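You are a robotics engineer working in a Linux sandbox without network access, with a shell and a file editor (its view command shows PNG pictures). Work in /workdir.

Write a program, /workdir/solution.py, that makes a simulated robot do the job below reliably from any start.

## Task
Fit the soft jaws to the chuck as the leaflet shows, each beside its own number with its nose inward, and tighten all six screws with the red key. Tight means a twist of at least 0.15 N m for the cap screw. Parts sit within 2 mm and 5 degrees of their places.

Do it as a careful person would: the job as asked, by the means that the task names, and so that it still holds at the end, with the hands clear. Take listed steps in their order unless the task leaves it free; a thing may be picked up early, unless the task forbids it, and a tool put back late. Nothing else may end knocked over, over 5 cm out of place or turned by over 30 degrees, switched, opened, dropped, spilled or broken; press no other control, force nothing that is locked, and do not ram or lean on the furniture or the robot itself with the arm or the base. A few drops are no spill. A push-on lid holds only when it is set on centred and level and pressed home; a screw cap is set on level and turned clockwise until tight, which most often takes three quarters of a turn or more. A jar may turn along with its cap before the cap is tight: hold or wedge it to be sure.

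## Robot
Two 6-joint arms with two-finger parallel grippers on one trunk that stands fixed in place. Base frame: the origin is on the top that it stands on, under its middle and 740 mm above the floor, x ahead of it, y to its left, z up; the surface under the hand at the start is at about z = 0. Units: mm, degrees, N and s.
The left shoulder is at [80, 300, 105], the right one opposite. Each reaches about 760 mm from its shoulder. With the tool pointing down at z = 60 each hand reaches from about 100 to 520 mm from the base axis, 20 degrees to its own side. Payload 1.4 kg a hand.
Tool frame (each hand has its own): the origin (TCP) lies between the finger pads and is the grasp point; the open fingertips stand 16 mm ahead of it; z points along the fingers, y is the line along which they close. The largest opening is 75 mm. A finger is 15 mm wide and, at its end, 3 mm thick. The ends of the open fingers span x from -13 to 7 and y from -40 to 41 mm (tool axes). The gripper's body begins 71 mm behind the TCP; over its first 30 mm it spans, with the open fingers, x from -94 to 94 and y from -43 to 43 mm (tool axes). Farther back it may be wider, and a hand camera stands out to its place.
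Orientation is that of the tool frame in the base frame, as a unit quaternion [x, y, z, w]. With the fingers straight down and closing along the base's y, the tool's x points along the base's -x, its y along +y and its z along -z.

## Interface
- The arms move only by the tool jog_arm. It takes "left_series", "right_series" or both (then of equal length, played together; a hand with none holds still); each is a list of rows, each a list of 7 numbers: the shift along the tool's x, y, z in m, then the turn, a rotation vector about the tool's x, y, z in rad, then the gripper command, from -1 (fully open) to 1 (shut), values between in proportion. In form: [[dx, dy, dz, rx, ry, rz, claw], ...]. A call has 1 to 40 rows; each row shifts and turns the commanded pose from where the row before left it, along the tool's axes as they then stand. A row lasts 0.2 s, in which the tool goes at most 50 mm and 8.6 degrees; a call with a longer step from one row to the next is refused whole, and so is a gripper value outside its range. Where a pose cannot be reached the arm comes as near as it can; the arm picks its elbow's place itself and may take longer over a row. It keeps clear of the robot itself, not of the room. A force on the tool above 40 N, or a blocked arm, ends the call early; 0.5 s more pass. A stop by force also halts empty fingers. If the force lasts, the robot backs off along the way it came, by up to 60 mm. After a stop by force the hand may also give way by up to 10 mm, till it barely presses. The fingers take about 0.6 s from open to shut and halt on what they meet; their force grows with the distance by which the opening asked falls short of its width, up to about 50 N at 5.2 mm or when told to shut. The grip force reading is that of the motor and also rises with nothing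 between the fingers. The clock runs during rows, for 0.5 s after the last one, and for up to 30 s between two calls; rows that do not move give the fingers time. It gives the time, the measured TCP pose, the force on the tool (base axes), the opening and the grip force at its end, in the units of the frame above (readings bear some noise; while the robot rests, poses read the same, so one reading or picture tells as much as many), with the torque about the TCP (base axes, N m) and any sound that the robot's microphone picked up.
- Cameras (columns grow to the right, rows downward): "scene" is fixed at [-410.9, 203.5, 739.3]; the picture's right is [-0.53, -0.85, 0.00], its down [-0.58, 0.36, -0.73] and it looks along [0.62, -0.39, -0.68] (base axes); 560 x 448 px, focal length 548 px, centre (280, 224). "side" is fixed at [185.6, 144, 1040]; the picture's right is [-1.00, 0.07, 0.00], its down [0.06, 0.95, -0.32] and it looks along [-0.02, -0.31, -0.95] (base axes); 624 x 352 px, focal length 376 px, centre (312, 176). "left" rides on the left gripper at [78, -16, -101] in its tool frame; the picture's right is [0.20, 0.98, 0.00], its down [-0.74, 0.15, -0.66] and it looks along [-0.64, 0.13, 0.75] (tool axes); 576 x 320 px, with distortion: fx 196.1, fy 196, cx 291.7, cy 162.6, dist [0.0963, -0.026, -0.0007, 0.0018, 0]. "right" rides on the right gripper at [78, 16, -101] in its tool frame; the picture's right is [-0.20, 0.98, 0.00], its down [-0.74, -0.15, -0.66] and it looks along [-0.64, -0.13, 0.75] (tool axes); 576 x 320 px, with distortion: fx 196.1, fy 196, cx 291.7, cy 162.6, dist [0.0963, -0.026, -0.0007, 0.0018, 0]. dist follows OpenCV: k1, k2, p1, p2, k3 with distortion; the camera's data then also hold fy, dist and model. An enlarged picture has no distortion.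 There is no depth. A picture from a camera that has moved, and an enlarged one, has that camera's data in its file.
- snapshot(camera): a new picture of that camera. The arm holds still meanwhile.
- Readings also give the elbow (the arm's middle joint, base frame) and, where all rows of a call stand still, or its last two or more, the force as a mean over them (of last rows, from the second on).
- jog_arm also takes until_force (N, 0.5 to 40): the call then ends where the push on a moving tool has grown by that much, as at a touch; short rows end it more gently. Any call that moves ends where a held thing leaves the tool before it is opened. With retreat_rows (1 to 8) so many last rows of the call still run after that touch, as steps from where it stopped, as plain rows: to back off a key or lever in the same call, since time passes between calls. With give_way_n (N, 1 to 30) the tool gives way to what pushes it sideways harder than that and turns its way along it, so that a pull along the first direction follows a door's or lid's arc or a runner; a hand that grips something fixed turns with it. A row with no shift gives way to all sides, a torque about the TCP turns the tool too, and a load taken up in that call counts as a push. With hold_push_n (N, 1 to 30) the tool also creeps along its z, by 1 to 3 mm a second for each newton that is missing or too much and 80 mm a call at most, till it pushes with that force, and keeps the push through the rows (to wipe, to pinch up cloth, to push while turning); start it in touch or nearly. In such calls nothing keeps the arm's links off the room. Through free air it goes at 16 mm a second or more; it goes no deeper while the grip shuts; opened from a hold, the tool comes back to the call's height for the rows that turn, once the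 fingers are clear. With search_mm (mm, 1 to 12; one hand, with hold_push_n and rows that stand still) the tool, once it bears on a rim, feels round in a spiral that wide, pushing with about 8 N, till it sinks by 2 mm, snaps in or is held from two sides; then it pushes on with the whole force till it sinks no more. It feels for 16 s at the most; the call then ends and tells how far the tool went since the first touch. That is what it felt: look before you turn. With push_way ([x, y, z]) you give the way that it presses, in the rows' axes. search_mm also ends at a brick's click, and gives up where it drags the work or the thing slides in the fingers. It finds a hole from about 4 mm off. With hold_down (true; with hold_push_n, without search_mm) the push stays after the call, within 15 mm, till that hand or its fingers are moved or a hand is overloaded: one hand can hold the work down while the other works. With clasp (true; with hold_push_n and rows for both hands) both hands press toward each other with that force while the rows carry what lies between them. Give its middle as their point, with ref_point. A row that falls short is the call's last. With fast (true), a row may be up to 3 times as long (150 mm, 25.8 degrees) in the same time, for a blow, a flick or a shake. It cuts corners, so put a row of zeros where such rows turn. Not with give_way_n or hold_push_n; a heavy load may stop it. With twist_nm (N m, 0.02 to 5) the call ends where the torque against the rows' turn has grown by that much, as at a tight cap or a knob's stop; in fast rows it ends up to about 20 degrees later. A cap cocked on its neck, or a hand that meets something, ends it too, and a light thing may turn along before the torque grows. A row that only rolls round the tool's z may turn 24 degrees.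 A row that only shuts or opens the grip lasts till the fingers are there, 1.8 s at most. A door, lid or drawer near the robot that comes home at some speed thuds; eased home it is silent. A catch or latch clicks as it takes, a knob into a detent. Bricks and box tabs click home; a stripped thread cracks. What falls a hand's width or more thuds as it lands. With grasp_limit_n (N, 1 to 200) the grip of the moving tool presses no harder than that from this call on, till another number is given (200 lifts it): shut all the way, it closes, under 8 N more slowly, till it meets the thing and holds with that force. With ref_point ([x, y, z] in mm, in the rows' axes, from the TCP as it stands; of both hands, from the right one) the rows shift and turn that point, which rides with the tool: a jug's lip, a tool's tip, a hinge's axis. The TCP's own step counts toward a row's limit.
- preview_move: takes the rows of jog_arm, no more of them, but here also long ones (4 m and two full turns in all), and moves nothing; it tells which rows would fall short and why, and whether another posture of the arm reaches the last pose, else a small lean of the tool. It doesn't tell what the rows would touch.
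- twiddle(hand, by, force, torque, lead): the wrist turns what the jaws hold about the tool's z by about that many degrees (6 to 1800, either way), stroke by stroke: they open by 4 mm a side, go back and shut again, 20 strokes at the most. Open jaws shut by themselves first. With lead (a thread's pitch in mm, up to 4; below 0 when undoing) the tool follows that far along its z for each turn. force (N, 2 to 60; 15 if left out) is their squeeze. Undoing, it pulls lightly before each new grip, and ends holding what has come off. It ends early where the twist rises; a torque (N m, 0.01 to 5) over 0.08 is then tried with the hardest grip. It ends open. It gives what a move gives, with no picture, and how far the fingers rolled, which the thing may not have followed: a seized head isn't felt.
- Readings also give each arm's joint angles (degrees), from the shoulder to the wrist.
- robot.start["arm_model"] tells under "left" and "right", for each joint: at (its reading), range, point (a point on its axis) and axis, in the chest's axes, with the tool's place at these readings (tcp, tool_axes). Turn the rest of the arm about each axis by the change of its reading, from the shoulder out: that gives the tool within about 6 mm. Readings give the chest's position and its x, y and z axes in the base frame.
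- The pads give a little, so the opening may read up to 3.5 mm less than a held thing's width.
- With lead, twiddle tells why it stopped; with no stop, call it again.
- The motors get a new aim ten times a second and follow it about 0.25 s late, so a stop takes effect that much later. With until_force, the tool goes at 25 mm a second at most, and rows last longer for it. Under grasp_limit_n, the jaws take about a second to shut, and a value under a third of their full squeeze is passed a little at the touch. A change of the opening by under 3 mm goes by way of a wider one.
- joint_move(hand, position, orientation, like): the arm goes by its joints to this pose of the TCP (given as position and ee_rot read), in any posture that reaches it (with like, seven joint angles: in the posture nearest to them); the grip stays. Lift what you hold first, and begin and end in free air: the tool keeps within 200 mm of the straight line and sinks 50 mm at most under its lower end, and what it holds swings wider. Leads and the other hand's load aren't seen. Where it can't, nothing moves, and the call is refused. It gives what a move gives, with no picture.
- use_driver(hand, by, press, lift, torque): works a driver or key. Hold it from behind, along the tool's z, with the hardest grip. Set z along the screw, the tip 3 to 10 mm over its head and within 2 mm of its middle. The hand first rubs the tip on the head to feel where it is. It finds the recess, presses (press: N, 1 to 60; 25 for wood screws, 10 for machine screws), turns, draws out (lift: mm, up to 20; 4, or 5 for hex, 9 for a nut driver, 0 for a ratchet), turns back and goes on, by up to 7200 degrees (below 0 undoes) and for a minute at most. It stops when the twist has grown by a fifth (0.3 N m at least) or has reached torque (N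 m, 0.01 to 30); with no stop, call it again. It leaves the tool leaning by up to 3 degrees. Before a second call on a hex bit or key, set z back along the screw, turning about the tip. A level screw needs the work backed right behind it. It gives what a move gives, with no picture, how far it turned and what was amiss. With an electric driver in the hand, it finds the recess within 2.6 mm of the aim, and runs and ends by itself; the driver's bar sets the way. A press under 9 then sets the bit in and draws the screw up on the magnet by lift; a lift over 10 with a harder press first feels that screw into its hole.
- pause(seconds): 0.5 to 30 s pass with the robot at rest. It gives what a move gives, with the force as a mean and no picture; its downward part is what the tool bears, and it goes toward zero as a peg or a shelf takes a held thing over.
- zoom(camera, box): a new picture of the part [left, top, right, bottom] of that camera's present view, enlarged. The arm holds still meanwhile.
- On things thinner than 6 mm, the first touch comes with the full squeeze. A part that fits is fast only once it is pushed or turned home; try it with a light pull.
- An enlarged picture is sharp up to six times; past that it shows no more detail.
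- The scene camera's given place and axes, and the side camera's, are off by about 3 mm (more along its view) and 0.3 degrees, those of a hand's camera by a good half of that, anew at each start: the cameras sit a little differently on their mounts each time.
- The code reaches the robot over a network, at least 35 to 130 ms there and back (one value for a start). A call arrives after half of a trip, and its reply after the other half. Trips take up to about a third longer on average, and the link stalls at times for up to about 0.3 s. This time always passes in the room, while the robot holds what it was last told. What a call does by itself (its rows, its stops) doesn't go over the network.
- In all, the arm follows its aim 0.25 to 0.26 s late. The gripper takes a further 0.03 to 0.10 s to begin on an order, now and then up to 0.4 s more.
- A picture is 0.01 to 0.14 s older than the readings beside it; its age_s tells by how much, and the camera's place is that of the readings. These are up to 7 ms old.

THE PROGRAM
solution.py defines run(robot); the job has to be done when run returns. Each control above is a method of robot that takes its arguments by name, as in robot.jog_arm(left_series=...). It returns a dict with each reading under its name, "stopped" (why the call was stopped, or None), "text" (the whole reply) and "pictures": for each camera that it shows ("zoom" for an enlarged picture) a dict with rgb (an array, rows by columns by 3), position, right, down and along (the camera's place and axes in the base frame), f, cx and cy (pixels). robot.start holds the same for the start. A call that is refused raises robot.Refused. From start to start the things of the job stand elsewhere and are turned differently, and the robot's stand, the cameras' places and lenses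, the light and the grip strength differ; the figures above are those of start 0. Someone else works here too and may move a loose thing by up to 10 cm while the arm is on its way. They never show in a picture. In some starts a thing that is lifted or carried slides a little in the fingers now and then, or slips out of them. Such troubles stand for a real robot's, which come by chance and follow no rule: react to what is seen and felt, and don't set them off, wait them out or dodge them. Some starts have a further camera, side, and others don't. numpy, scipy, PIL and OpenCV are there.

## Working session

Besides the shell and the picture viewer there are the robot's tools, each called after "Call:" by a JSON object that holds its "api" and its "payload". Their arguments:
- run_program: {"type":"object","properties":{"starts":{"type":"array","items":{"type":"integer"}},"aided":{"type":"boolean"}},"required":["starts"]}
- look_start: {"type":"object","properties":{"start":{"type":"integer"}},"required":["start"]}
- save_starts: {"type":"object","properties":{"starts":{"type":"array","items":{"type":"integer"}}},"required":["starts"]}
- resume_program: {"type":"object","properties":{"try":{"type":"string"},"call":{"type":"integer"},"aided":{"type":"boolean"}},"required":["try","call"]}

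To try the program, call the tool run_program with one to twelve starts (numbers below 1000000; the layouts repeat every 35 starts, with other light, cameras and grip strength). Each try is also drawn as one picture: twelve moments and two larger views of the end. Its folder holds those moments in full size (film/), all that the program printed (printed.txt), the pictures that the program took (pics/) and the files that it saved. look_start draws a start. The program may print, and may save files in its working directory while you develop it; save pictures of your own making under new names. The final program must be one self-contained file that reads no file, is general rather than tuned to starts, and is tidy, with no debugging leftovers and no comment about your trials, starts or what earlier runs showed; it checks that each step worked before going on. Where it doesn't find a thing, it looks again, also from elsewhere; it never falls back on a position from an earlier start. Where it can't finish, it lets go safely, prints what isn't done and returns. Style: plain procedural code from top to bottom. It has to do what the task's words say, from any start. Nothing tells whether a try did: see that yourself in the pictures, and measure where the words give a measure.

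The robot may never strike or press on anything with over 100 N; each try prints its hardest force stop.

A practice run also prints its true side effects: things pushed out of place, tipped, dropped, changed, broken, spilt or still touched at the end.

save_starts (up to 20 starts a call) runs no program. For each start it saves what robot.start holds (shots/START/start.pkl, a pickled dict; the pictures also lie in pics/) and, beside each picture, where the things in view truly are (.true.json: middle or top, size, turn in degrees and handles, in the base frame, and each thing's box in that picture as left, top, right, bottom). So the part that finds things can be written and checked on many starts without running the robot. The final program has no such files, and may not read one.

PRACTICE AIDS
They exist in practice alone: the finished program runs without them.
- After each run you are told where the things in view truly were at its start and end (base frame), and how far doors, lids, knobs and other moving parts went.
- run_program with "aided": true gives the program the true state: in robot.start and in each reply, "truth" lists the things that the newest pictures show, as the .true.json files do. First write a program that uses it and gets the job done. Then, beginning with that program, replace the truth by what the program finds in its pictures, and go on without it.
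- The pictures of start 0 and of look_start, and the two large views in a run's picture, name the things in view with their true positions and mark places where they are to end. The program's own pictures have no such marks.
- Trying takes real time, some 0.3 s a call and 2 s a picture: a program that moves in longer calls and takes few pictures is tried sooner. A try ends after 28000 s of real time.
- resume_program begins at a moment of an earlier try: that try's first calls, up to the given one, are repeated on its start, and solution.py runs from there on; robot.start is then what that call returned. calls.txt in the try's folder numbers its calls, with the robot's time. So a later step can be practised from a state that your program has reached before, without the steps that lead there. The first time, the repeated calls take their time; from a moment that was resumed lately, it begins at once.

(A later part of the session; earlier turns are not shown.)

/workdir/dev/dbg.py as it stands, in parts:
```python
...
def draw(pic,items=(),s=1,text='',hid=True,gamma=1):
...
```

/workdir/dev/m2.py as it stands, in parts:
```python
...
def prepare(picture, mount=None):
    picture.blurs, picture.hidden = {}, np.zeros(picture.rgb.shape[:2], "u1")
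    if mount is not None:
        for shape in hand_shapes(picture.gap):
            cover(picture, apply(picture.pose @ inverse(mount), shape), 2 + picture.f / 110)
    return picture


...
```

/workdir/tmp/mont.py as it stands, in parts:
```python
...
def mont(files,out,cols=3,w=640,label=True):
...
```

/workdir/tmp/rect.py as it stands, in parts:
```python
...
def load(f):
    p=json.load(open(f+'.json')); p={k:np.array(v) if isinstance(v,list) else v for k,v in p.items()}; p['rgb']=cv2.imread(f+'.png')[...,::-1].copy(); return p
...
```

```bash
cd /workdir; for f in dev/dbg.py tmp/mont.py tmp/jm.py tmp/sm.py tmp/cal3.py tmp/tab.py dev/vis.py; do echo "=== $f"; cat $f; done
```

```text
=== dev/dbg.py
import sys; sys.path.insert(0,'/workdir/tmp')
from m2 import *
from mont import mont
import pickle
np.set_printoptions(precision=2,suppress=True,linewidth=200)
def draw(pic,items=(),s=1,text='',hid=True,gamma=1):
    im=cv2.resize(pic.rgb[...,::-1],None,fx=s,fy=s,interpolation=cv2.INTER_CUBIC)
    if gamma!=1: im=(255*(im/255.)**gamma).astype('u1')
    if hid:
        cs,_=cv2.findContours(cv2.resize(pic.hidden,None,fx=s,fy=s,interpolation=cv2.INTER_NEAREST),cv2.RETR_LIST,cv2.CHAIN_APPROX_SIMPLE); cv2.drawContours(im,cs,-1,(255,0,255),1)
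    for k,(T,M) in enumerate(items):
        for a in lay_outline(pic,T,M)[2]: cv2.circle(im,(int(((a[0]+.5)*s-.5)*16),int(((a[1]+.5)*s-.5)*16)),12,[(0,255,0),(0,255,255),(255,255,0),(0,128,255)][k%4],-1,cv2.LINE_AA,4)
    if text: cv2.putText(im,text,(4,16),0,0.5,(0,255,255),1)
    return im
def bundle(views,maker,par,free,rounds=4,reaches=(5,2.5,2.5),spread=(20,)*6,weak=1.2):
    par=dict(par)
    def get(p,v,pic):
        M=maker(**p,**(v[2] if len(v)>2 else {})); return M(inverse(inverse(pic.pose)@v[1])[:3,3]) if callable(M) else M
    priors=[v[1].copy() for v in views]
    for rd in range(rounds):
        H=np.eye(len(free))*1; b=np.zeros(len(free)); gg=[]
        for v,pr in zip(views,priors):
            f=fit(v[0],pr,maker(**par,**(v[2] if len(v)>2 else {})),spread,start=v[1],reaches=reaches,weak=weak); T=v[1]=f.pose; gg.append(f.share)
            if not f.found: continue
            Js=[];Jp=[];R=[];Wt=[]
            for pic,P,q,n,w,idx in f.found:
                M=get(par,v,pic); Ms=[get({**par,k:par[k]+.01},v,pic) for k in free]
                r,J=edge_slopes(pic,T,M[idx,:3],q,n)
                Jp.append(J); Js.append(np.array([((m[idx,:3]-M[idx,:3])*J[:,:3]).sum(1)/.01 for m in Ms]).T); R.append(r); Wt.append(w/(1+(r/1.5)**2)**2)
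            Js,Jp,R,Wt=np.vstack(Js),np.vstack(Jp),np.concatenate(R),np.concatenate(Wt)
            tr=np.diag(1/np.r_[spread[:3],np.array(spread[3:])*DEG]**2)
            A=np.linalg.inv(Jp.T@(Jp*Wt[:,None])+tr); B=Js.T@(Jp*Wt[:,None])
            H+=Js.T@(Js*Wt[:,None])-B@A@B.T; b+=Js.T@(Wt*R)-B@A@(Jp.T@(Wt*R)-tr@between(pr,T))
        for k,x in zip(free,np.linalg.solve(H,b)): par[k]+=x
    print('share',np.array(gg),{k:round(float(par[k]),2) for k in free})
    print('sd',np.sqrt(np.diag(np.linalg.inv(H))).round(2))
    return par
=== tmp/mont.py
import sys, cv2, numpy as np
def mont(files,out,cols=3,w=640,label=True):
    ims=[]
    for f in files:
        im=cv2.imread(f) if isinstance(f,str) else f
        sc=w/im.shape[1]
        im=cv2.resize(im,None,fx=sc,fy=sc,interpolation=cv2.INTER_AREA if sc<1 else cv2.INTER_CUBIC)
        if label and isinstance(f,str): cv2.putText(im,f.split('/')[-1][:-4],(4,16),0,0.5,(0,255,255),1)
        ims.append(im)
    rows=[]
    for k in range(0,len(ims),cols):
        g=ims[k:k+cols]; h=max(i.shape[0] for i in g)
        row=np.zeros((h,w*min(cols,len(ims)),3),np.uint8)
        for j,i in enumerate(g): row[:i.shape[0],j*w:j*w+i.shape[1]]=i[:,:w]
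        rows.append(row)
    cv2.imwrite(out,np.vstack(rows))
if __name__=='__main__':
    mont(sys.argv[4:],sys.argv[1],int(sys.argv[2]),int(sys.argv[3]))
=== tmp/jm.py
import sys,pickle; sys.path.insert(0,'dev')
from dbg import *
pics,tr,mt=pickle.load(open('runs/009_start5/pics.pkl','rb'))
def jaw(k=0,hx=13,cb=8.2,lx=5,ly=11,w=13,back=26,sh=31,nose=43,nw=4,nz=28,sx=9,sz=9,szc=17,by=12,bz=11,bzc=17,bot=0,nb=4):
    M=[ring((s*hx,0,30),cb,ANY,16) for s in (-1,1)]
    M+=[patch((0,0,30),(lx,0,0),(0,ly,0),HUES[k])]
    M+=[patch(((sh-back)/2,0,30),((sh+back)/2,0,0),(0,w,0),ANY,8,(1,2,3))]
    for s in (-1,1):
        M+=[patch((0,s*w,szc),(-s*sx,0,0),(0,0,sz),HUES[k],5)]
        M+=[segment((-back,s*w,bot),(25,s*w,bot),(0,0,-1),ANY,6,(0,s,0)),segment((-back,s*w,4),(-back,s*w,30),(-1,0,0),ANY,5,(0,s,0))]
        M+=[segment((sh,s*w,nz),(nose,s*nw,nz),(.6,s*.8,0),ANY,4,UP),segment((sh,s*w,nb),(nose,s*nw,nb),(0,0,-1),ANY,4,(.6,s*.8,0))]
    M+=[segment((nose,-nw,nz),(nose,nw,nz),(1,0,0),ANY,3,UP),patch((-back,0,bzc),(0,-by,0),(0,0,bz),HUES[k],6)]
    return np.vstack(M)
jaws=[t for t in tr if t['name']=='soft jaw']; views=[];ims=[]
for i,t in enumerate(jaws):
    for j in range(4):
        p=prepare(pics[f'j{i}_{j}'],mt); best=[]
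        for fl in (0,180):
            T=flat(*t['centre'][:2],0,t['yaw']+fl)@frame((-8.5,0,0))
            best.append(slide(p,[shifted(T@flat(0,0,0,a),(0,0,dz)) for a in (-6,0,6) for dz in (0,8)],jaw(i),80)+(fl,))
        sc,T,fl=max(best,key=lambda b:b[0]); f=fit([p],T,jaw(i),(20,)*6)
        print(i,j,fl,round(sc,2),round(f.share,2),f.pose[:3,3],f.pose[:3,2],f.doubt)
        if f.share>.3: views.append([[p],f.pose,dict(k=i)])
par=dict(hx=13,cb=8.2,lx=5,ly=11,w=13,back=26,sh=31,nose=43,nw=4,nz=28,sx=9,sz=9,szc=17,by=12,bz=11,bzc=17,bot=0,nb=4)
par=bundle(views,jaw,par,[k for k in par if k!='hx'],rounds=10,reaches=(7,4,2.5))
mont([draw(v[0][0],[(v[1],jaw(**par,**v[2]))]) for v in views[:9]],'tmp/a.jpg',3,576)
=== tmp/sm.py
import sys,pickle; sys.path.insert(0,'dev')
from dbg import *
pics,tr,mt=pickle.load(open('runs/009_start5/pics.pkl','rb'))
def screw(r=4,hr=6.5,hl=27,L=35,tip=.6,c1=.3,c2=.3):
    def o(eye):
        return np.vstack([unless_overlapped(drum(eye,r,0,hl,DARK,14,(1,0),tip),eye,in_drum(hr+.5,hl-.5,L)),unless_overlapped(drum(eye,hr,hl,L,DARK,5,(1,1),c1),eye,in_drum(r+.5,0,hl-1))])
    return o
views=[]
for i,c in enumerate([(457,-466,0),(485,-540,0)]):
    for j in range(2):
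        p=prepare(pics[f'c{i}_{j}'],mt); T=frame(c)
        sc,T=slide(p,[shifted(T,(0,0,dz)) for dz in (-8,0,8,16)],screw(),110); f=fit([p],T,screw(),(20,20,20,10,10,1))
        print(i,j,round(sc,2),round(f.share,2),f.pose[:3,3],f.pose[:3,2],f.doubt); views.append([[p],f.pose])
par=dict(r=4,hr=6.5,hl=27,L=35,tip=.6,c1=.3)
par=bundle(views,screw,par,['r','hr','hl','tip','c1'],rounds=10,spread=(20,20,20,2,2,1))
ims=[draw(v[0][0],[(v[1],screw(**par))],2,gamma=.5)[150:,350:850] for v in views[:3]]
RED=HUES[0]
def key(hx=40,hy=9,hz=9,rho=5,cr=6.5,cz=78,sr=3.3):
    def o(eye):
        m=np.array([0,0,110-hz]); inh=lambda P:(np.abs(P-m)<[hx,hy,hz]).all(-1)
        return np.vstack([unless_overlapped(rounded_box(eye,m,(hx,hy,hz),rho,RED,(14,4,4)),eye,in_drum(cr+.5,cz,90)),unless_overlapped(drum(eye,cr,cz,92,RED,5,(1,0),.3),eye,inh),
          unless_overlapped(barrel(eye,sr,44,cz,ANY,12),eye,lambda P:inh(P)|in_drum(cr,cz,92)(P))])
    return o
views=[]
for j in range(3):
    p=prepare(pics[f'k{j}'],mt); T=flat(686,-474,10,-45)
    sc,T=slide(p,[shifted(T@flat(0,0,0,a),(dx,0,0)) for dx in (-16,-8,0,8,16) for a in (-5,0,5)],key(),70); f=fit([p],T,key(),(20,20,20,3,3,5))
    print(j,round(sc,2),round(f.share,2),f.pose[:3,3],f.pose[:3,2],f.doubt); views.append([[p],f.pose])
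par=dict(hx=40,hy=9,hz=9,rho=5,cr=6.5,cz=78,sr=3.3)
par=bundle(views,key,par,['hy','hz','rho','cr','cz','sr'],rounds=10,spread=(20,20,20,2,2,5))
ims+=[draw(v[0][0],[(v[1],key(**par))],2)[:,250:900] for v in views]
mont(ims,'tmp/a.jpg',3,500)
=== tmp/cal3.py
import sys; sys.path.insert(0,'dev')
from base import *
from vis import *
from scipy.optimize import least_squares
start,data=pickle.load(open('runs/007_start5/data.pkl','rb'))
out=pickle.load(open('tmp/cal5b.pkl','rb')); arm=Arm(start,'right')
TC=frame(*mount(start,'right')); W0=frame([388,-247,49.5],rotv([0,0,np.pi/4]))
def grav(q):
    p,R,P,A=arm.fk(q,True)
    ms=[(1.2,(P[1]+P[2])/2,2),(1.0,(P[2]+P[3])/2,3),(.45,(P[3]+P[4])/2,4),(.4,P[5],5),(.7,p+R@[-44,0,-80],6)]
    return np.array([sum(m*A[j]@np.cross(c-P[j],[0,0,-9.81])/1000 for m,c,n in ms if j<n) for j in range(6)])
Q=[arm.ik(o[1][:3,3],o[1][:3,:3],o[0])[0] for o in out]; G=[grav(q) for q in Q]
D=[np.sign(Q[i]-Q[i-1]) if i else np.zeros(6) for i in range(len(Q))]
print(np.array(G).mean(0),np.array(G).std(0))
def run(use):
    def res(x):
        W=W0@step6([x[0],x[1],x[2],0,0,x[3]*.01745]); C=TC@step6(np.r_[x[4:7],np.radians(x[7:10])]); r=[]
        for o,q,g,d in zip(out,Q,G,D):
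            qq=q+x[10:16]+use[0]*x[16:22]*g+use[1]*x[22:28]*d+use[2]*x[28:34]*np.tanh(g/.05)+use[3]*x[34:40]*(q-[0,0,90,70,90,0])/100
            e=diff6(frame(*arm.fk(qq)),W@inv(o[2])@inv(C)); r+=[*e[:3]/.4,*np.degrees(e[3:])/.15]
        return np.r_[r,x[:4]/[5,5,1,.5],x[4:7]/1.5,x[7:10]/.2,x[10:]/2]
    s=least_squares(res,np.zeros(40)); r=s.fun[:len(out)*6].reshape(-1,6)*[.4,.4,.4,.15,.15,.15]
    print(use,'rms',r.std(0),'\n W',s.x[:4],'cam',s.x[4:10],'\n off',s.x[10:16],*[(n,s.x[16+6*i:22+6*i]) for i,n in enumerate(['grav','dir','sgn','gain']) if use[i]])
for use in [(0,0,0,0),(1,0,0,0),(1,1,0,0),(1,1,1,0),(1,1,1,1)]: run(use)
print('cmd-read',np.array([arm.ik(o[4][:3,3],o[4][:3,:3],o[0])[0]-q for o,q in zip(out,Q)]).std(0), np.array([(arm.ik(o[4][:3,3],o[4][:3,:3],o[0])[0]-q)*d for o,q,d in zip(out,Q,D)]).mean(0))
=== tmp/tab.py
import pickle, numpy as np, json, glob
for s in range(35):
    d=pickle.load(open(f'shots/{s}/start.pkl','rb'))
    T={}
    for f in glob.glob(f'shots/{s}/pics/*.true.json'):
        for t in json.load(open(f))['things']:
            T[(t['name'],tuple(t['centre']))]=t
    print(s,'L',d['left_position'],'R',d['right_position'], d['chest position'])
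    by={}
    for (n,c),t in T.items(): by.setdefault(n,[]).append('(%d,%d,%d|%d%s)'%(*c,t['yaw'],'' if t['tilt']==0 else ' t%d'%t['tilt']))
    print('   ',' ; '.join(n[:9]+' '+''.join(v) for n,v in sorted(by.items())))
=== dev/vis.py
import numpy as np, cv2
from kin import *
def frame(p=(0,0,0),R=np.eye(3)):
    T=np.eye(4);T[:3,:3]=R;T[:3,3]=p;return T
def inv(T): return frame(-T[:3,:3].T@T[:3,3],T[:3,:3].T)
def app(T,P): return np.asarray(P,float)@T[:3,:3].T+T[:3,3]
def step6(v): return frame(v[:3],rotv(v[3:]))
def diff6(A,B):
    D=inv(A)@B; return np.r_[D[:3,3],logr(D[:3,:3])]
def pix(pic,X):
    return np.stack([pic['cx']-.5+pic['f']*X[...,0]/X[...,2],pic['cy']-.5+pic['f']*X[...,1]/X[...,2]],-1)
DARK=(-.33,-.34,-.33);LIGHT=(.33,.34,.33);ANY=(0,0,0)
HUE=[(1,-.7,-.3),(.5,.5,-1),(-1,.2,.8)]
def ring(c,r,w,n=24,a0=0,a1=360):
    a=np.radians(a0+(a1-a0)*(np.arange(n)+.5)/n); N=np.c_[np.cos(a),np.sin(a),0*a]
    return np.c_[np.array(c)+r*N,-N[:,1],N[:,0],0*a,N,np.tile(w,(n,1))]
def seg(a,b,out,w,n=6):
    a,b=np.array(a,float),np.array(b,float); t=(np.arange(n)[:,None]+1)/(n+1)
    return np.c_[a+(b-a)*t,np.tile(np.r_[(b-a)/np.linalg.norm(b-a),out,w],(n,1))]
def poly(pts,z,w,n=6):
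    out=[]
    for a,b in zip(pts,pts[1:]+pts[:1]):
        d=np.array([b[1]-a[1],a[0]-b[0],0.]); out.append(seg((*a,z),(*b,z),d/np.linalg.norm(d),w,n))
    return np.vstack(out)
def box(x,y,z,hx,hy,w,n=6): return poly([(x-hx,y-hy),(x+hx,y-hy),(x+hx,y+hy),(x-hx,y+hy)],z,w,n)
def sample(img,U):
    sh=U.shape[:-1]; U=U.reshape(sh[0],-1,2).astype('f4')
    return cv2.remap(img,U[...,0],U[...,1],cv2.INTER_LINEAR,borderMode=cv2.BORDER_REPLICATE).reshape(*sh,-1)
def lay(pic,T,M):
    X=app(T,M[:,:3]); ok=X[:,2]>20; X[~ok,2]=20; u=pix(pic,X)
    t=pix(pic,X+.05*M[:,3:6]@T[:3,:3].T)-u; o=pix(pic,X+.05*M[:,6:9]@T[:3,:3].T)-u
    n=np.c_[t[:,1],-t[:,0]]; n/=np.linalg.norm(n,axis=1)[:,None]+1e-12; n*=np.where((n*o).sum(1)<0,-1,1)[:,None]
    h,w=pic['rgb'].shape[:2]
    ok&=(u[:,0]>3)&(u[:,0]<w-4)&(u[:,1]>3)&(u[:,1]<h-4)
    if 'hidden' in pic: ok[ok]&=pic['hidden'][u[ok,1].astype(int),u[ok,0].astype(int)]==0
    return X,u,n,ok
def smooth(pic):
    if 'img' not in pic: pic['img']=cv2.GaussianBlur(pic['rgb'].astype('f4'),(0,0),1.0)
    return pic['img']
def probe(pic,u,n,W,reach):
    s=np.arange(-int(reach*2)-3,int(reach*2)+4)/2
    t=np.c_[-n[:,1],n[:,0]]
    U=u[:,None]+s[None,:,None]*n[:,None]; img=smooth(pic)
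    prof=(sample(img,U)+sample(img,U+1.5*t[:,None])+sample(img,U-1.5*t[:,None]))/3
    g=(prof[:,:-4]-prof[:,4:])/2; s=s[2:-2]
    g=np.where(np.abs(W).sum(1)[:,None]>0,np.einsum('nkc,nc->nk',g,W),np.linalg.norm(g,axis=2)/1.7)
    peak=(g[:,1:-1]>=g[:,:-2])&(g[:,1:-1]>g[:,2:])
    k=np.argmax(np.where(peak,np.sqrt(np.maximum(g[:,1:-1],0))*(1-.5*(s[1:-1]/(reach+.5))**2),-1),axis=1)+1
    i=np.arange(len(u)); a,b,c=g[i,k-1],g[i,k],g[i,k+1]
    return s[k]+.25*(a-c)/np.minimum(a-2*b+c,-1e-6)*peak[i,k-1], b*peak[i,k-1]
def fit(pics,T0,model,sig=(50,50,50,30,30,30),reaches=(10,6,4,2.5,2.5),weak=1.5,start=None):
    T=(T0 if start is None else start).copy(); info=np.diag(1/np.r_[sig[:3],np.radians(sig[3:])]**2)
    for reach in reaches:
        M=model(T) if callable(model) else model; obs=[]; seen=0
        for pic in pics:
            X,u,n,ok=lay(pic,T,M); idx=np.nonzero(ok)[0]; seen+=len(idx)
            if not len(idx): continue
            d,g=probe(pic,u[ok],n[ok],M[ok,9:],reach); k=g>weak
            obs.append((pic,M[idx[k],:3],u[ok][k]+d[k,None]*n[ok][k],n[ok][k],np.minimum(g[k]/(4*weak),1),idx[k]))
        if sum(len(o[1]) for o in obs)<6: return dict(T=T,good=0,n=0,sd=np.full(6,99.),rms=9,obs=obs)
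        for it in range(4):
            H=info.copy(); b=-info@diff6(T0,T); res=[]
            for pic,P,q,n,w,_ in obs:
                X=app(T,P); r=((q-pix(pic,X))*n).sum(1)
                gx=(pic['f']/X[:,2:]*np.c_[n,-(n*X[:,:2]).sum(1)/X[:,2]])@T[:3,:3]
                Jm=np.c_[gx,np.cross(P,gx)]; w=w/(1+(r/(reach*(.6 if it<1 else .3)))**2)**2/1.0
                H+=Jm.T@(Jm*w[:,None]); b+=Jm.T@(w*r); res.append(r)
            T=T@step6(np.linalg.solve(H,b))
    r=np.concatenate(res); sd=np.sqrt(np.diag(np.linalg.inv(H))); sd[3:]=np.degrees(sd[3:]); k=np.abs(r)<1.2
    return dict(T=T,good=k.sum()/max(seen,1),n=k.sum(),sd=sd,rms=np.sqrt(np.mean(r[k]**2)) if k.any() else 9,obs=obs,H=H)
def draw(pic,T,M,im=None,s=1,col=(0,255,0)):
    if im is None: im=cv2.resize(pic['rgb'][...,::-1],None,fx=s,fy=s,interpolation=cv2.INTER_CUBIC)
    X,u,n,ok=lay(pic,T,M(T) if callable(M) else M)
    for a in u[ok]: cv2.circle(im,(int(((a[0]+.5)*s-.5)*16),int(((a[1]+.5)*s-.5)*16)),12,col,-1,cv2.LINE_AA,4)
    return im
def polar(r,a,z=0): return np.array([r*np.cos(np.radians(a)),r*np.sin(np.radians(a)),z])
def chuck_model(rl=62.5,al=30,rd=58.4,ad=78,zd=0.3,ri=42.3,ro=68.3,zt=8,rr=82.5,hl=10,wl=9,dd=8,dh=4.2,zr=0):
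    M=[]
    for k in range(3):
        M+=[box(*polar(rl,al+120*k),hl,wl,HUE[k]),ring(polar(rd,ad+120*k,zd),dd,DARK)]
        M+=[ring(polar(r,120*k,zt),dh,DARK,10) for r in (ri,ro)]
        M+=[ring((0,0,zr),rr,ANY,14,120*k+14,120*k+106)]
    return np.vstack(M)
def coarse(pic,T,M,span,turns=(0,),axis=(0,0,1),lifts=(0,)):
    "best image shift (and turn about the model's axis) by oriented gradients"
    k=max(1,span/16); img=cv2.GaussianBlur(pic['rgb'].astype('f4'),(0,0),k)
    gx,gy=cv2.Sobel(img,-1,1,0)*k/8,cv2.Sobel(img,-1,0,1)*k/8
    if 'hidden' in pic: gx[pic['hidden']>0]=0; gy[pic['hidden']>0]=0
    s=np.arange(-span,span+.1,k*1.0); S=np.stack(np.meshgrid(s,s),-1).reshape(-1,2); best=(-1e9,T)
    for a in turns:
      for dz in lifts:
        Ta=T@frame(R=rotv(np.radians(a)*np.array(axis))); Ta[:3,3]*=1+dz; m=M(Ta) if callable(M) else M
        X,u,n,_=lay({q:pic[q] for q in ('f','cx','cy','rgb')},Ta,m); U=u[:,None]+S[None]
        g=-(sample(gx,U)*n[:,0,None,None]+sample(gy,U)*n[:,1,None,None]); W=m[:,9:]
        g=np.where(np.abs(W).sum(1)[:,None]>0,np.einsum('nkc,nc->nk',g,W),np.linalg.norm(g,axis=2)/3.4)
        h,w=img.shape[:2]; g*=(U[...,0]>0)&(U[...,0]<w-1)&(U[...,1]>0)&(U[...,1]<h-1)
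        sc=np.tanh(g/6).mean(0); j=np.argmax(sc)
        if sc[j]>best[0]:
            c=X.mean(0); v=c/np.linalg.norm(c); q=c+np.r_[S[j]*c[2]/pic['f'],0]; q/=np.linalg.norm(q)
            best=(sc[j],frame(R=rotv(np.cross(v,q)))@Ta)
    return best
```

View /workdir/start0/pics/000_scene.png

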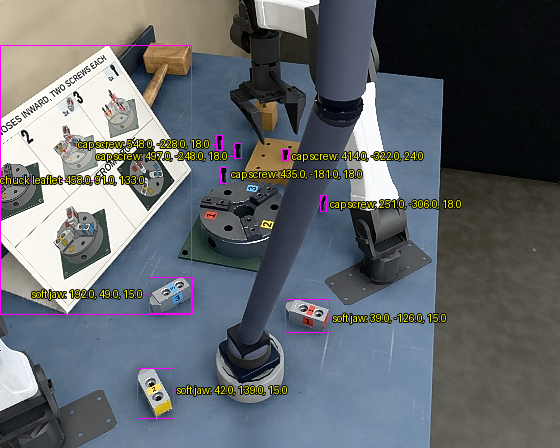

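```bash
cd /workdir; python3 tmp/tab.py | head -120; ls runs/009_start5 runs/009_start5/pics | head -80
```

```text
0 L [306.0, 297.3, 178.4] R [398.3, -296.3, 105.8] [0.2, 0.1, 105.0]
    cap screw (251,-306,18|11)(414,-322,24|45)(418,-374,18|105)(435,-181,18|-167)(497,-248,18|69)(548,-228,18|71) ; chuck lea (458,91,133|-54) ; soft jaw (39,-126,15|-144)(42,139,15|-179)(192,49,15|-83) ; t-handle  (580,-368,65|-45)
1 L [296.8, 243.4, 135.0] R [395.6, -296.7, 122.3] [-0.1, -0.2, 105.0]
    cap screw (439,-322,16|-16 t35)(370,-396,18|-167)(433,-461,18|34)(426,-242,18|-93)(520,-286,24|45)(646,-213,18|-124) ; chuck lea (512,200,133|-40) ; g clamp (233,488,13|-60) ; soft jaw (199,-69,15|177)(184,120,15|107)(295,20,15|133) ; t-handle  (651,-368,65|-45)
2 L [396.6, 296.6, 117.0] R [397.1, -296.6, 121.6] [0.0, 0.1, 105.0]
    cap screw (270,-305,18|-90)(319,-371,18|50)(493,-481,18|-123)(505,-187,18|-116)(553,-235,18|90)(640,-278,18|175) ; chuck lea (571,9,133|-32) ; g clamp (233,488,13|-60) ; soft jaw (113,-122,15|-170)(164,98,15|-71)(247,16,15|-9) ; t-handle  (651,-368,65|-45)
3 L [397.5, 296.5, 116.6] R [188.3, -627.8, 121.4] [0.0, 0.2, 105.0]
    cap screw (314,-362,18|80)(484,-494,18|58)(535,-515,18|-153)(544,-267,18|25)(620,-341,16|-44 t34)(648,-475,18|-108) ; chuck lea (646,-69,133|-52) ; g clamp (304,417,13|-60) ; soft jaw (183,-104,15|-35)(273,101,15|91)(293,-44,15|-41)
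4 L [396.9, 298.0, 118.3] R [398.0, -297.0, 121.4] [0.1, 0.1, 105.1]
    cap screw (398,-318,18|-177)(404,-410,18|57)(463,-470,18|3)(427,-255,18|-76)(629,-197,18|-127)(637,-247,18|-20) ; chuck lea (500,80,133|-30) ; g clamp (233,488,13|-60) ; soft jaw (133,-139,15|-101)(119,37,15|76)(239,41,15|52) ; t-handle  (651,-368,65|-45)
5 L [387.3, 220.7, 126.0] R [188.2, -627.7, 121.8] [0.1, -0.2, 105.0]
    cap screw (432,-352,18|-99)(457,-466,18|-104)(485,-540,18|5)(506,-336,18|-76)(555,-392,24|45)(600,-395,18|-12) ; chuck lea (557,-5,133|-32) ; g clamp (269,382,13|-60) ; soft jaw (226,51,15|136)(139,-73,15|-160)(263,-135,15|-31)
6 L [305.2, 300.3, 126.7] R [396.6, -296.6, 121.8] [0.2, 0.1, 105.0]
    cap screw (417,-325,24|45)(449,-357,24|45)(365,-411,18|-127)(448,-118,18|123)(555,-243,18|139)(587,-219,18|70) ; chuck lea (466,88,133|-37) ; g clamp (198,453,13|-60) ; soft jaw (250,51,15|-139)(125,11,15|70)(297,6,15|25) ; t-handle  (615,-403,65|-45)
7 L [305.0, 296.7, 132.2] R [189.3, -627.2, 120.9] [-0.1, -0.1, 104.9]
    cap screw (329,-321,18|-9)(493,-416,18|-20)(605,-445,18|-79)(484,-286,24|-101)(604,-204,18|73)(650,-411,18|93) ; chuck lea (552,65,133|-53) ; g clamp (304,417,13|-60) ; soft jaw (188,-41,15|38)(159,83,15|39)(386,-51,15|-148)
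8 L [396.4, 296.0, 116.7] R [170.3, -536.0, 121.7] [0.0, -0.1, 105.1]
    cap screw (494,-349,16|-41 t35)(455,-414,18|-165)(485,-517,18|-62)(586,-221,18|-146)(590,-357,24|45)(622,-389,24|45) ; chuck lea (691,-40,133|-52) ; g clamp (304,417,13|-60) ; soft jaw (243,-63,15|-179)(235,142,15|-88)(328,-6,15|-5)
9 L [395.9, 300.5, 116.9] R [396.9, -296.7, 121.8] [0.1, -0.0, 105.1]
    cap screw (416,-294,18|-75)(292,-356,18|176)(381,-406,18|-140)(510,-181,18|10)(554,-277,18|171)(565,-200,18|90) ; chuck lea (518,62,133|-46) ; g clamp (233,488,13|-60) ; soft jaw (190,123,15|0)(79,97,15|168)(199,-11,15|-39) ; t-handle  (651,-368,65|-45)
10 L [397.6, 296.7, 118.6] R [395.3, -296.5, 122.4] [-0.0, -0.1, 105.0]
    cap screw (435,-296,18|115)(439,-400,18|-147)(431,-509,18|-39)(549,-173,18|-169)(536,-235,18|63)(587,-354,24|45) ; chuck lea (643,2,133|-55) ; g clamp (269,453,13|-60) ; soft jaw (179,-55,15|9)(299,149,15|-88)(332,-8,15|70) ; t-handle  (686,-403,65|-45)
11 L [305.9, 298.7, 130.9] R [396.6, -296.8, 126.5] [0.1, -0.1, 105.0]
    cap screw (238,-201,24|102)(267,-266,18|113)(333,-386,18|1)(382,-219,24|45)(414,-251,24|45)(445,-283,24|45) ; chuck lea (431,55,133|-41) ; g clamp (127,523,13|-60) ; soft jaw (92,101,15|137)(-73,142,15|-127)(106,-39,15|31) ; t-handle  (544,-332,65|-45)
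12 L [306.7, 296.7, 118.8] R [397.0, -296.7, 122.3] [0.0, 0.1, 104.9]
    cap screw (355,-423,18|-22)(441,-391,18|135)(437,-482,18|159)(436,-267,18|171)(490,-457,18|164)(573,-338,18|-19) ; chuck lea (535,-39,133|-52) ; g clamp (198,453,13|-60) ; soft jaw (101,-97,15|-33)(107,5,15|58)(190,-62,15|-7) ; t-handle  (615,-403,65|-45)
13 L [393.3, 296.5, 118.0] R [396.5, -296.6, 121.6] [0.1, 0.1, 105.1]
    cap screw (380,-334,18|55)(484,-322,24|45)(374,-432,18|-35)(509,-218,18|173)(520,-286,24|45)(607,-300,18|-110) ; chuck lea (603,11,133|-39) ; g clamp (233,488,13|-60) ; soft jaw (134,-144,15|92)(57,103,15|-45)(193,-55,15|132) ; t-handle  (651,-368,65|-45)
14 L [396.9, 296.5, 117.3] R [396.5, -296.8, 122.1] [0.0, -0.0, 104.9]
    cap screw (393,-226,24|-168)(484,-322,24|45)(523,-385,18|-165)(567,-207,18|-114)(519,-221,18|41)(552,-318,24|45) ; chuck lea (593,49,133|-48) ; g clamp (233,488,13|-60) ; soft jaw (155,41,15|-88)(194,136,15|-115)(208,-46,15|20) ; t-handle  (651,-368,65|-45)
15 L [396.6, 296.5, 117.2] R [396.9, -296.6, 122.3] [0.0, 0.0, 105.1]
    cap screw (435,-317,18|81)(382,-326,18|131)(583,-423,18|-132)(488,-255,24|45)(536,-164,18|-15)(552,-318,24|45) ; chuck lea (605,18,133|-45) ; g clamp (233,488,13|-60) ; soft jaw (102,15,15|50)(184,144,15|17)(308,26,15|-165) ; t-handle  (651,-368,65|-45)
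16 L [396.8, 296.1, 116.6] R [397.1, -296.8, 122.1] [0.2, -0.1, 104.8]
    cap screw (291,-307,18|139)(250,-371,18|-126)(510,-482,18|-144)(453,-240,18|-10)(539,-260,18|93)(446,-430,18|51) ; chuck lea (603,44,133|-60) ; g clamp (233,488,13|-60) ; soft jaw (163,-64,15|111)(167,99,15|2)(298,8,15|56) ; t-handle  (651,-368,65|-45)
17 L [386.9, 220.7, 131.3] R [188.8, -627.6, 121.0] [-0.1, 0.1, 105.1]
    cap screw (303,-419,18|-73)(514,-472,18|-63)(559,-515,18|93)(454,-311,24|154)(578,-369,18|-98)(591,-460,18|-67) ; chuck lea (597,-40,133|-52) ; g clamp (269,382,13|-60) ; soft jaw (207,-78,15|132)(285,86,15|147)(307,-42,15|17)
18 L [395.6, 296.7, 116.9] R [396.7, -296.7, 121.8] [-0.1, 0.1, 105.0]
    cap screw (268,-391,18|-107)(520,-357,24|45)(421,-340,18|-156)(523,-125,18|-105)(584,-298,18|108)(494,-452,18|-155) ; chuck lea (612,23,133|-38) ; g clamp (269,453,13|-60) ; soft jaw (250,107,15|90)(143,26,15|-5)(339,-21,15|87) ; t-handle  (686,-403,65|-45)
19 L [394.3, 296.5, 117.3] R [396.3, -297.1, 122.0] [-0.1, 0.1, 105.2]
    cap screw (395,-202,18|-69)(449,-286,24|45)(481,-318,24|45)(410,-99,24|-149)(542,-217,18|-151)(516,-283,24|45) ; chuck lea (524,-9,133|-47) ; g clamp (198,523,13|-60) ; soft jaw (141,-20,15|-37)(0,105,15|-10)(251,111,15|5) ; t-handle  (615,-332,65|-45)
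20 L [396.5, 296.3, 116.5] R [397.6, -296.7, 121.6] [-0.1, 0.0, 105.1]
    cap screw (488,-255,18|125)(347,-413,18|109)(467,-412,18|-103)(550,-207,18|113)(571,-291,18|76)(595,-416,18|32) ; chuck lea (572,-31,133|-43) ; g clamp (269,453,13|-60) ; soft jaw (171,4,15|-68)(247,158,15|177)(283,5,15|131) ; t-handle  (686,-403,65|-45)
21 L [393.2, 296.5, 118.0] R [189.1, -627.6, 121.4] [-0.2, -0.1, 105.0]
    cap screw (215,-525,24|0)(182,-602,16|159 t35)(60,-677,18|160)(332,-490,18|-13)(330,-566,18|-104)(374,-613,18|139) ; chuck lea (532,-371,133|-81) ; duct tape (620,640,24|-90) ; g clamp (610,180,13|-105) ; soft jaw (308,-128,15|21)(348,-23,15|174)(251,-187,15|7) ; t-handle  (300,-720,65|-90)
22 L [397.3, 296.7, 125.4] R [399.6, -296.5, 127.3] [-0.0, -0.1, 105.0]
    cap screw (364,-420,18|66)(479,-408,18|-32)(423,-421,18|179)(511,-236,24|-112)(590,-357,24|45)(608,-275,18|-130) ; chuck lea (628,6,133|-36) ; g clamp (304,417,13|-60) ; soft jaw (190,-60,15|119)(362,121,15|-169)(263,-172,15|56) ; t-handle  (721,-438,65|-45)
23 L [304.4, 296.8, 130.5] R [397.3, -296.6, 121.9] [0.1, -0.0, 105.0]
    cap screw (272,-351,18|-60)(324,-368,18|-139)(461,-455,18|79)(485,-212,18|11)(518,-311,18|-107)(588,-285,18|101) ; chuck lea (577,4,133|-48) ; g clamp (198,453,13|-60) ; soft jaw (291,35,15|159)(237,161,15|-87)(153,-60,15|-61) ; t-handle  (615,-403,65|-45)
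24 L [397.3, 296.4, 117.1] R [397.1, -296.0, 121.8] [0.0, -0.1, 104.9]
    cap screw (418,-298,18|-10)(453,-337,18|79)(468,-462,18|-52)(491,-218,18|-76)(540,-261,18|-127)(604,-169,18|-85) ; chuck lea (613,37,133|-39) ; g clamp (233,488,13|-60) ; soft jaw (341,163,15|109)(101,-39,15|-154)(159,-104,15|34) ; t-handle  (651,-368,65|-45)
25 L [307.1, 300.4, 292.7] R [396.9, -296.6, 125.5] [-0.0, 0.1, 105.1]
    cap screw (250,-382,18|-48)(358,-362,18|107)(403,-395,18|-146)(487,-246,18|-59)(479,-371,18|97)(550,-245,18|151) ; chuck lea (427,73,133|-49) ; g clamp (163,488,13|-60) ; soft jaw (108,51,15|114)(133,125,15|-10)(144,-51,15|122) ; t-handle  (580,-368,65|-45)
26 L [291.5, 374.3, 128.2] R [397.2, -297.0, 121.9] [0.2, 0.1, 105.1]
    cap screw (302,-265,18|174)(414,-251,24|45)(394,-390,18|145)(417,-184,24|45)(479,-192,18|88)(564,-221,18|172) ; chuck lea (519,123,133|-50) ; g clamp (163,559,13|-60) ; soft jaw (139,32,15|162)(204,153,15|56)(244,87,15|44) ; t-handle  (580,-297,65|-45)
27 L [397.9, 296.5, 112.2] R [178.3, -534.7, 121.7] [0.0, -0.0, 105.0]
    cap screw (434,-373,18|12)(547,-284,5|-107 t83)(430,-486,18|115)(541,-262,5|-158 t83)(590,-357,24|45)(648,-359,18|-97) ; chuck lea (618,-69,133|-45) ; g clamp (304,417,13|-60) ; soft jaw (165,-8,15|93)(301,149,15|46)(294,-63,15|-35)
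28 L [396.7, 296.3, 116.9] R [179.7, -532.9, 122.3] [0.1, -0.0, 104.9]
    cap screw (447,-353,18|134)(520,-357,24|45)(462,-459,18|-85)(553,-239,18|-6)(555,-322,24|45)(602,-377,18|49) ; chuck lea (588,-50,133|-51) ; g clamp (269,453,13|-60) ; soft jaw (238,31,15|-119)(120,-8,15|-138)(310,-21,15|-170)
29 L [397.0, 296.7, 120.4] R [396.7, -296.6, 122.1] [-0.1, -0.1, 105.0]
    cap screw (430,-393,18|57)(435,-443,18|-49)(360,-500,18|-155)(584,-197,18|-106)(621,-341,18|125)(601,-286,18|-71) ; chuck lea (598,55,133|-61) ; g clamp (304,417,13|-60) ; soft jaw (159,-128,15|65)(140,-42,15|-169)(238,-40,15|-142) ; t-handle  (721,-438,65|-45)
30 L [288.5, 377.2, 119.7] R [397.7, -296.9, 122.2] [0.0, 0.1, 105.1]
    cap screw (312,-309,18|41)(484,-322,24|45)(373,-387,18|-13)(462,-203,18|-84)(520,-286,24|45)(552,-318,24|45) ; chuck lea (472,124,133|-50) ; g clamp (233,488,13|-60) ; soft jaw (182,-7,15|31)(207,108,15|134)(200,-92,15|89) ; t-handle  (651,-368,65|-45)
31 L [398.0, 300.9, 113.3] R [398.5, -296.5, 122.0] [-0.1, -0.0, 105.0]
    cap screw (435,-238,18|-76)(484,-322,24|45)(440,-396,18|141)(524,-145,18|52)(556,-266,18|-177)(594,-403,18|94) ; chuck lea (554,83,133|-37) ; g clamp (233,488,13|-60) ; soft jaw (87,-102,15|-16)(205,-37,15|28)(291,88,15|90) ; t-handle  (651,-368,65|-45)
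32 L [397.5, 298.8, 122.3] R [395.5, -297.2, 122.8] [0.2, -0.0, 105.2]
    cap screw (506,-180,18|57)(466,-345,18|28)(576,-382,18|-23)(585,-230,18|-99)(520,-286,24|45)(575,-295,18|-178) ; chuck lea (512,91,133|-37) ; g clamp (233,488,13|-60) ; soft jaw (121,-67,15|-102)(110,108,15|-58)(305,27,15|-38) ; t-handle  (651,-368,65|-45)
33 L [305.6, 297.0, 178.4] R [397.0, -296.5, 121.9] [-0.1, -0.1, 105.0]
    cap screw (339,-268,18|-123)(414,-322,24|45)(426,-436,18|-120)(448,-202,18|-117)(500,-249,18|-139)(550,-161,18|-10) ; chuck lea (507,83,133|-46) ; g clamp (163,488,13|-60) ; soft jaw (209,142,15|-112)(84,92,15|-105)(254,61,15|87) ; t-handle  (580,-368,65|-45)
34 L [397.9, 296.4, 117.3] R [189.2, -627.1, 121.7] [0.3, -0.2, 105.0]
    cap screw (339,-444,18|128)(480,-455,18|-166)(489,-509,18|52)(510,-333,18|46)(607,-325,18|125)(638,-414,18|-24) ; chuck lea (671,-33,133|-44) ; g clamp (304,417,13|-60) ; soft jaw (190,-210,15|-117)(146,-67,15|-146)(242,-26,15|-18)
runs/009_start5:
calls.txt
film
film.png
pics
pics.pkl
printed.txt
solution.py

runs/009_start5/pics:
000_left.json
000_left.png
000_right.json
000_right.png
000_scene.json
000_scene.png
000_side.json
000_side.png
003_zoom.json
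003_zoom.png
005_zoom.json
005_zoom.png
008_zoom.json
008_zoom.png
010_zoom.json
010_zoom.png
089_zoom.json
089_zoom.png
094_zoom.json
094_zoom.png
098_zoom.json
098_zoom.png
103_zoom.json
103_zoom.png
108_zoom.json
108_zoom.png
113_zoom.json
113_zoom.png
117_zoom.json
117_zoom.png
122_zoom.json
122_zoom.png
127_zoom.json
127_zoom.png
131_zoom.json
131_zoom.png
136_zoom.json
136_zoom.png
140_zoom.json
140_zoom.png
146_zoom.json
146_zoom.png
151_zoom.json
151_zoom.png
155_zoom.json
155_zoom.png
159_zoom.json
159_zoom.png
164_zoom.json
164_zoom.png
165_zoom.json
165_zoom.png
169_zoom.json
169_zoom.png
170_zoom.json
170_zoom.png
174_zoom.json
174_zoom.png
176_zoom.json
176_zoom.png
178_zoom.json
178_zoom.png
```

```bash
cd /workdir; cat > tmp/v.py <<'E'
import sys,pickle; sys.path.insert(0,'dev')
from dbg import *
pics,tr,mt=pickle.load(open('runs/009_start5/pics.pkl','rb'))
print(list(pics)); print(mt)
for t in tr: print(t)
ks=[k for k in pics]
mont([draw(prepare(pics[k],mt),text=k) for k in ks if k[0] in 'sjcbk'][:30],'tmp/a.jpg',5,380)
E
python3 tmp/v.py; ls runs/007_start5/pics | head -20; cat runs/009_start5/calls.txt | head -20; cat runs/009_start5/solution.py
```

```text
['s-50', 's-10', 's30', 's70', 'j0_0', 'j0_1', 'j0_2', 'j0_3', 'j1_0', 'j1_1', 'j1_2', 'j1_3', 'j2_0', 'j2_1', 'j2_2', 'j2_3', 'c0_0', 'c0_1', 'c1_0', 'c1_1', 'c2_0', 'b0', 'c2_1', 'b1', 'k0', 'k1', 'k2']
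[[  -0.2    -0.74   -0.64   77.85]
 [   0.98   -0.15   -0.13   15.14]
 [  -0.     -0.66    0.75 -100.12]
 [   0.      0.      0.      1.  ]]
{'name': 'soft jaw', 'centre': [226.0, 51.0, 15.0], 'size': [69.0, 26.0, 30.0], 'yaw': 136.0, 'tilt': 0, 'foot_top_z': [0.0, 30.0]}
{'name': 'soft jaw', 'centre': [139.0, -73.0, 15.0], 'size': [69.0, 26.0, 30.0], 'yaw': -160.0, 'tilt': 0, 'foot_top_z': [0.0, 30.0]}
{'name': 'soft jaw', 'centre': [263.0, -135.0, 15.0], 'size': [69.0, 26.0, 30.0], 'yaw': -31.0, 'tilt': 0, 'foot_top_z': [0.0, 30.0]}
{'name': 'cap screw', 'centre': [432.0, -352.0, 18.0], 'size': [13.0, 13.0, 35.0], 'yaw': -99.0, 'tilt': 0, 'foot_top_z': [0.0, 35.0]}
{'name': 'cap screw', 'centre': [457.0, -466.0, 18.0], 'size': [13.0, 13.0, 35.0], 'yaw': -104.0, 'tilt': 0, 'foot_top_z': [0.0, 35.0]}
{'name': 'cap screw', 'centre': [485.0, -540.0, 18.0], 'size': [13.0, 13.0, 35.0], 'yaw': 5.0, 'tilt': 0, 'foot_top_z': [0.0, 35.0]}
{'name': 'cap screw', 'centre': [506.0, -336.0, 18.0], 'size': [13.0, 13.0, 35.0], 'yaw': -76.0, 'tilt': 0, 'foot_top_z': [0.0, 35.0]}
{'name': 'cap screw', 'centre': [555.0, -392.0, 24.0], 'size': [13.0, 13.0, 35.0], 'yaw': 45.0, 'tilt': 0, 'foot_top_z': [6.0, 41.0]}
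{'name': 'cap screw', 'centre': [600.0, -395.0, 18.0], 'size': [13.0, 13.0, 35.0], 'yaw': -12.0, 'tilt': 0, 'foot_top_z': [0.0, 35.0]}
{'name': 'g clamp', 'centre': [269.0, 382.0, 13.0], 'size': [194.0, 99.0, 27.0], 'yaw': -60.0, 'tilt': 0, 'foot_top_z': [0.0, 27.0], 'handles': [[314.0, 380.0, 10.0]]}
{'name': 'chuck leaflet', 'centre': [557.0, -5.0, 133.0], 'size': [420.0, 193.0, 265.0], 'yaw': -32.0, 'tilt': 0, 'foot_top_z': [0.0, 265.0]}
000_left.json
000_left.png
000_right.json
000_right.png
000_scene.json
000_scene.png
000_side.json
000_side.png
005_zoom.json
005_zoom.png
007_zoom.json
007_zoom.png
009_zoom.json
009_zoom.png
012_zoom.json
012_zoom.png
014_zoom.json
014_zoom.png
016_zoom.json
016_zoom.png
1 1.0 s jog_arm
2 3.1 s jog_arm
3 3.2 s zoom
4 4.9 s jog_arm
5 5.0 s zoom
6 6.7 s jog_arm
7 6.8 s zoom
8 8.5 s jog_arm
9 8.6 s zoom
10 11.1 s jog_arm
11 11.9 s jog_arm
12 12.8 s jog_arm
13 13.6 s jog_arm
14 14.5 s jog_arm
15 15.3 s jog_arm
16 16.2 s jog_arm
17 17.0 s jog_arm
18 17.9 s jog_arm
19 18.7 s jog_arm
20 19.6 s jog_arm
import sys,pickle,time; sys.path.insert(0,'/workdir/dev')
from m1 import *
np.set_printoptions(precision=2,suppress=True,linewidth=200)
def run(robot):
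    A=make_arm(robot,'right'); L=make_arm(robot,'left'); print({k:v for k,v in vars(A).items() if k in('base','height','offset','upper','fore','crook','neck','tcp')})
    print(A.q/DEG,robot.start['right_joint angles'],L.q/DEG,robot.start['left_joint angles'])
    tr=robot.start['truth']; pics={}
    def go(T):
        q=backward(A,T)
        if room(q)<0: print('limit',q/DEG)
        s=play(A,[np.clip(q,LOW,HIGH)]); 
        if s: print(s)
    go(shifted(true_pose(A),[0,0,40]))
    for h in (-50,-10,30,70):
        go(frame(np.r_[A.base,0]+polar(200,h,172),facing(h,0))); pics[f's{h}']=look(A,box=[0,0,576,320])
    # fine positioning test
    rng=np.random.default_rng(1); T0=frame([300,-250,150],facing(0,10)); go(T0)
    for mode in ('lead','dither'):
        E=[]
        for k in range(10):
            T=shifted(T0,rng.normal(0,1.5,3)); q=backward(A,T); e=[]
            if mode=='lead':
                for it in range(4):
                    d=q-A.q; w=np.where(np.abs(d)>0.03*DEG,np.sign(d),A.way)
                    play(A,[A.aim+d*(np.abs(d)>0.03*DEG)+(w-A.way)*SLACK*.8]); e.append(np.linalg.norm(between(T,true_pose(A))[:3]))
            else:
                for it in range(2):
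                    play(A,[q+SLACK*a for a in (2,-1.8,1.6,-1.4,1.2,-1.,.8,-.6,0)]); e.append(np.linalg.norm(between(T,true_pose(A))[:3]))
            E.append(e)
        print(mode,np.array(E).T)
    jaws=[t for t in tr if t['name']=='soft jaw']
    for i,t in enumerate(jaws):
        c=np.array(t['centre']); h=np.arctan2(*(c[:2]-A.base)[::-1])/DEG
        for j,(dy,tilt) in enumerate([(-80,0),(0,10),(80,0),(-40,25)]):
            R=facing(h+dy,tilt); T=frame(c+[0,0,15]-R@[8,0,65],R)
            go(shifted(T,[0,0,50])); go(T)
            pics[f'j{i}_{j}']=look(A,apply(flat(*c,t['yaw']),np.c_[tuple(grid([-40,40],[-18,18],[-15,15]))]),10)
            go(shifted(T,[0,0,50]))
    go(frame([330,-330,165],facing(0,10)))
    for i,c in enumerate([(457,-466,18),(485,-540,18),(555,-392,24)]):
        c=np.array(c); h=np.arctan2(*(c[:2]-A.base)[::-1])/DEG
        for j,(dy,tilt) in enumerate([(0,25),(-30,35)]):
            R=facing(h+dy,tilt); T=frame(c+[0,0,15]-R@[8,0,60],R)
            go(shifted(T,[0,0,50])); go(T)
            pics[f'c{i}_{j}']=look(A,c+np.c_[tuple(grid([-8,8],[-8,8],[-20,20]))],15)
            if i==2: pics[f'b{j}']=look(A,np.array([553,-392,15])+np.c_[tuple(grid([-60,60],[-60,60],[-10,10]))],5)
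            go(shifted(T,[0,0,50]))
    c=np.array([686,-474,65.])
    for j,(h,tilt) in enumerate([(-15,45),(15,50),(-45,50)]):
        R=facing(h,tilt); T=frame(c+[0,0,30]-R@[15,0,110],R); go(T)
        pics[f'k{j}']=look(A,c+np.c_[tuple(grid([-30,30],[-30,30],[-65,55]))],5)
    pickle.dump((pics,tr,A.mount),open('pics.pkl','wb'))
```

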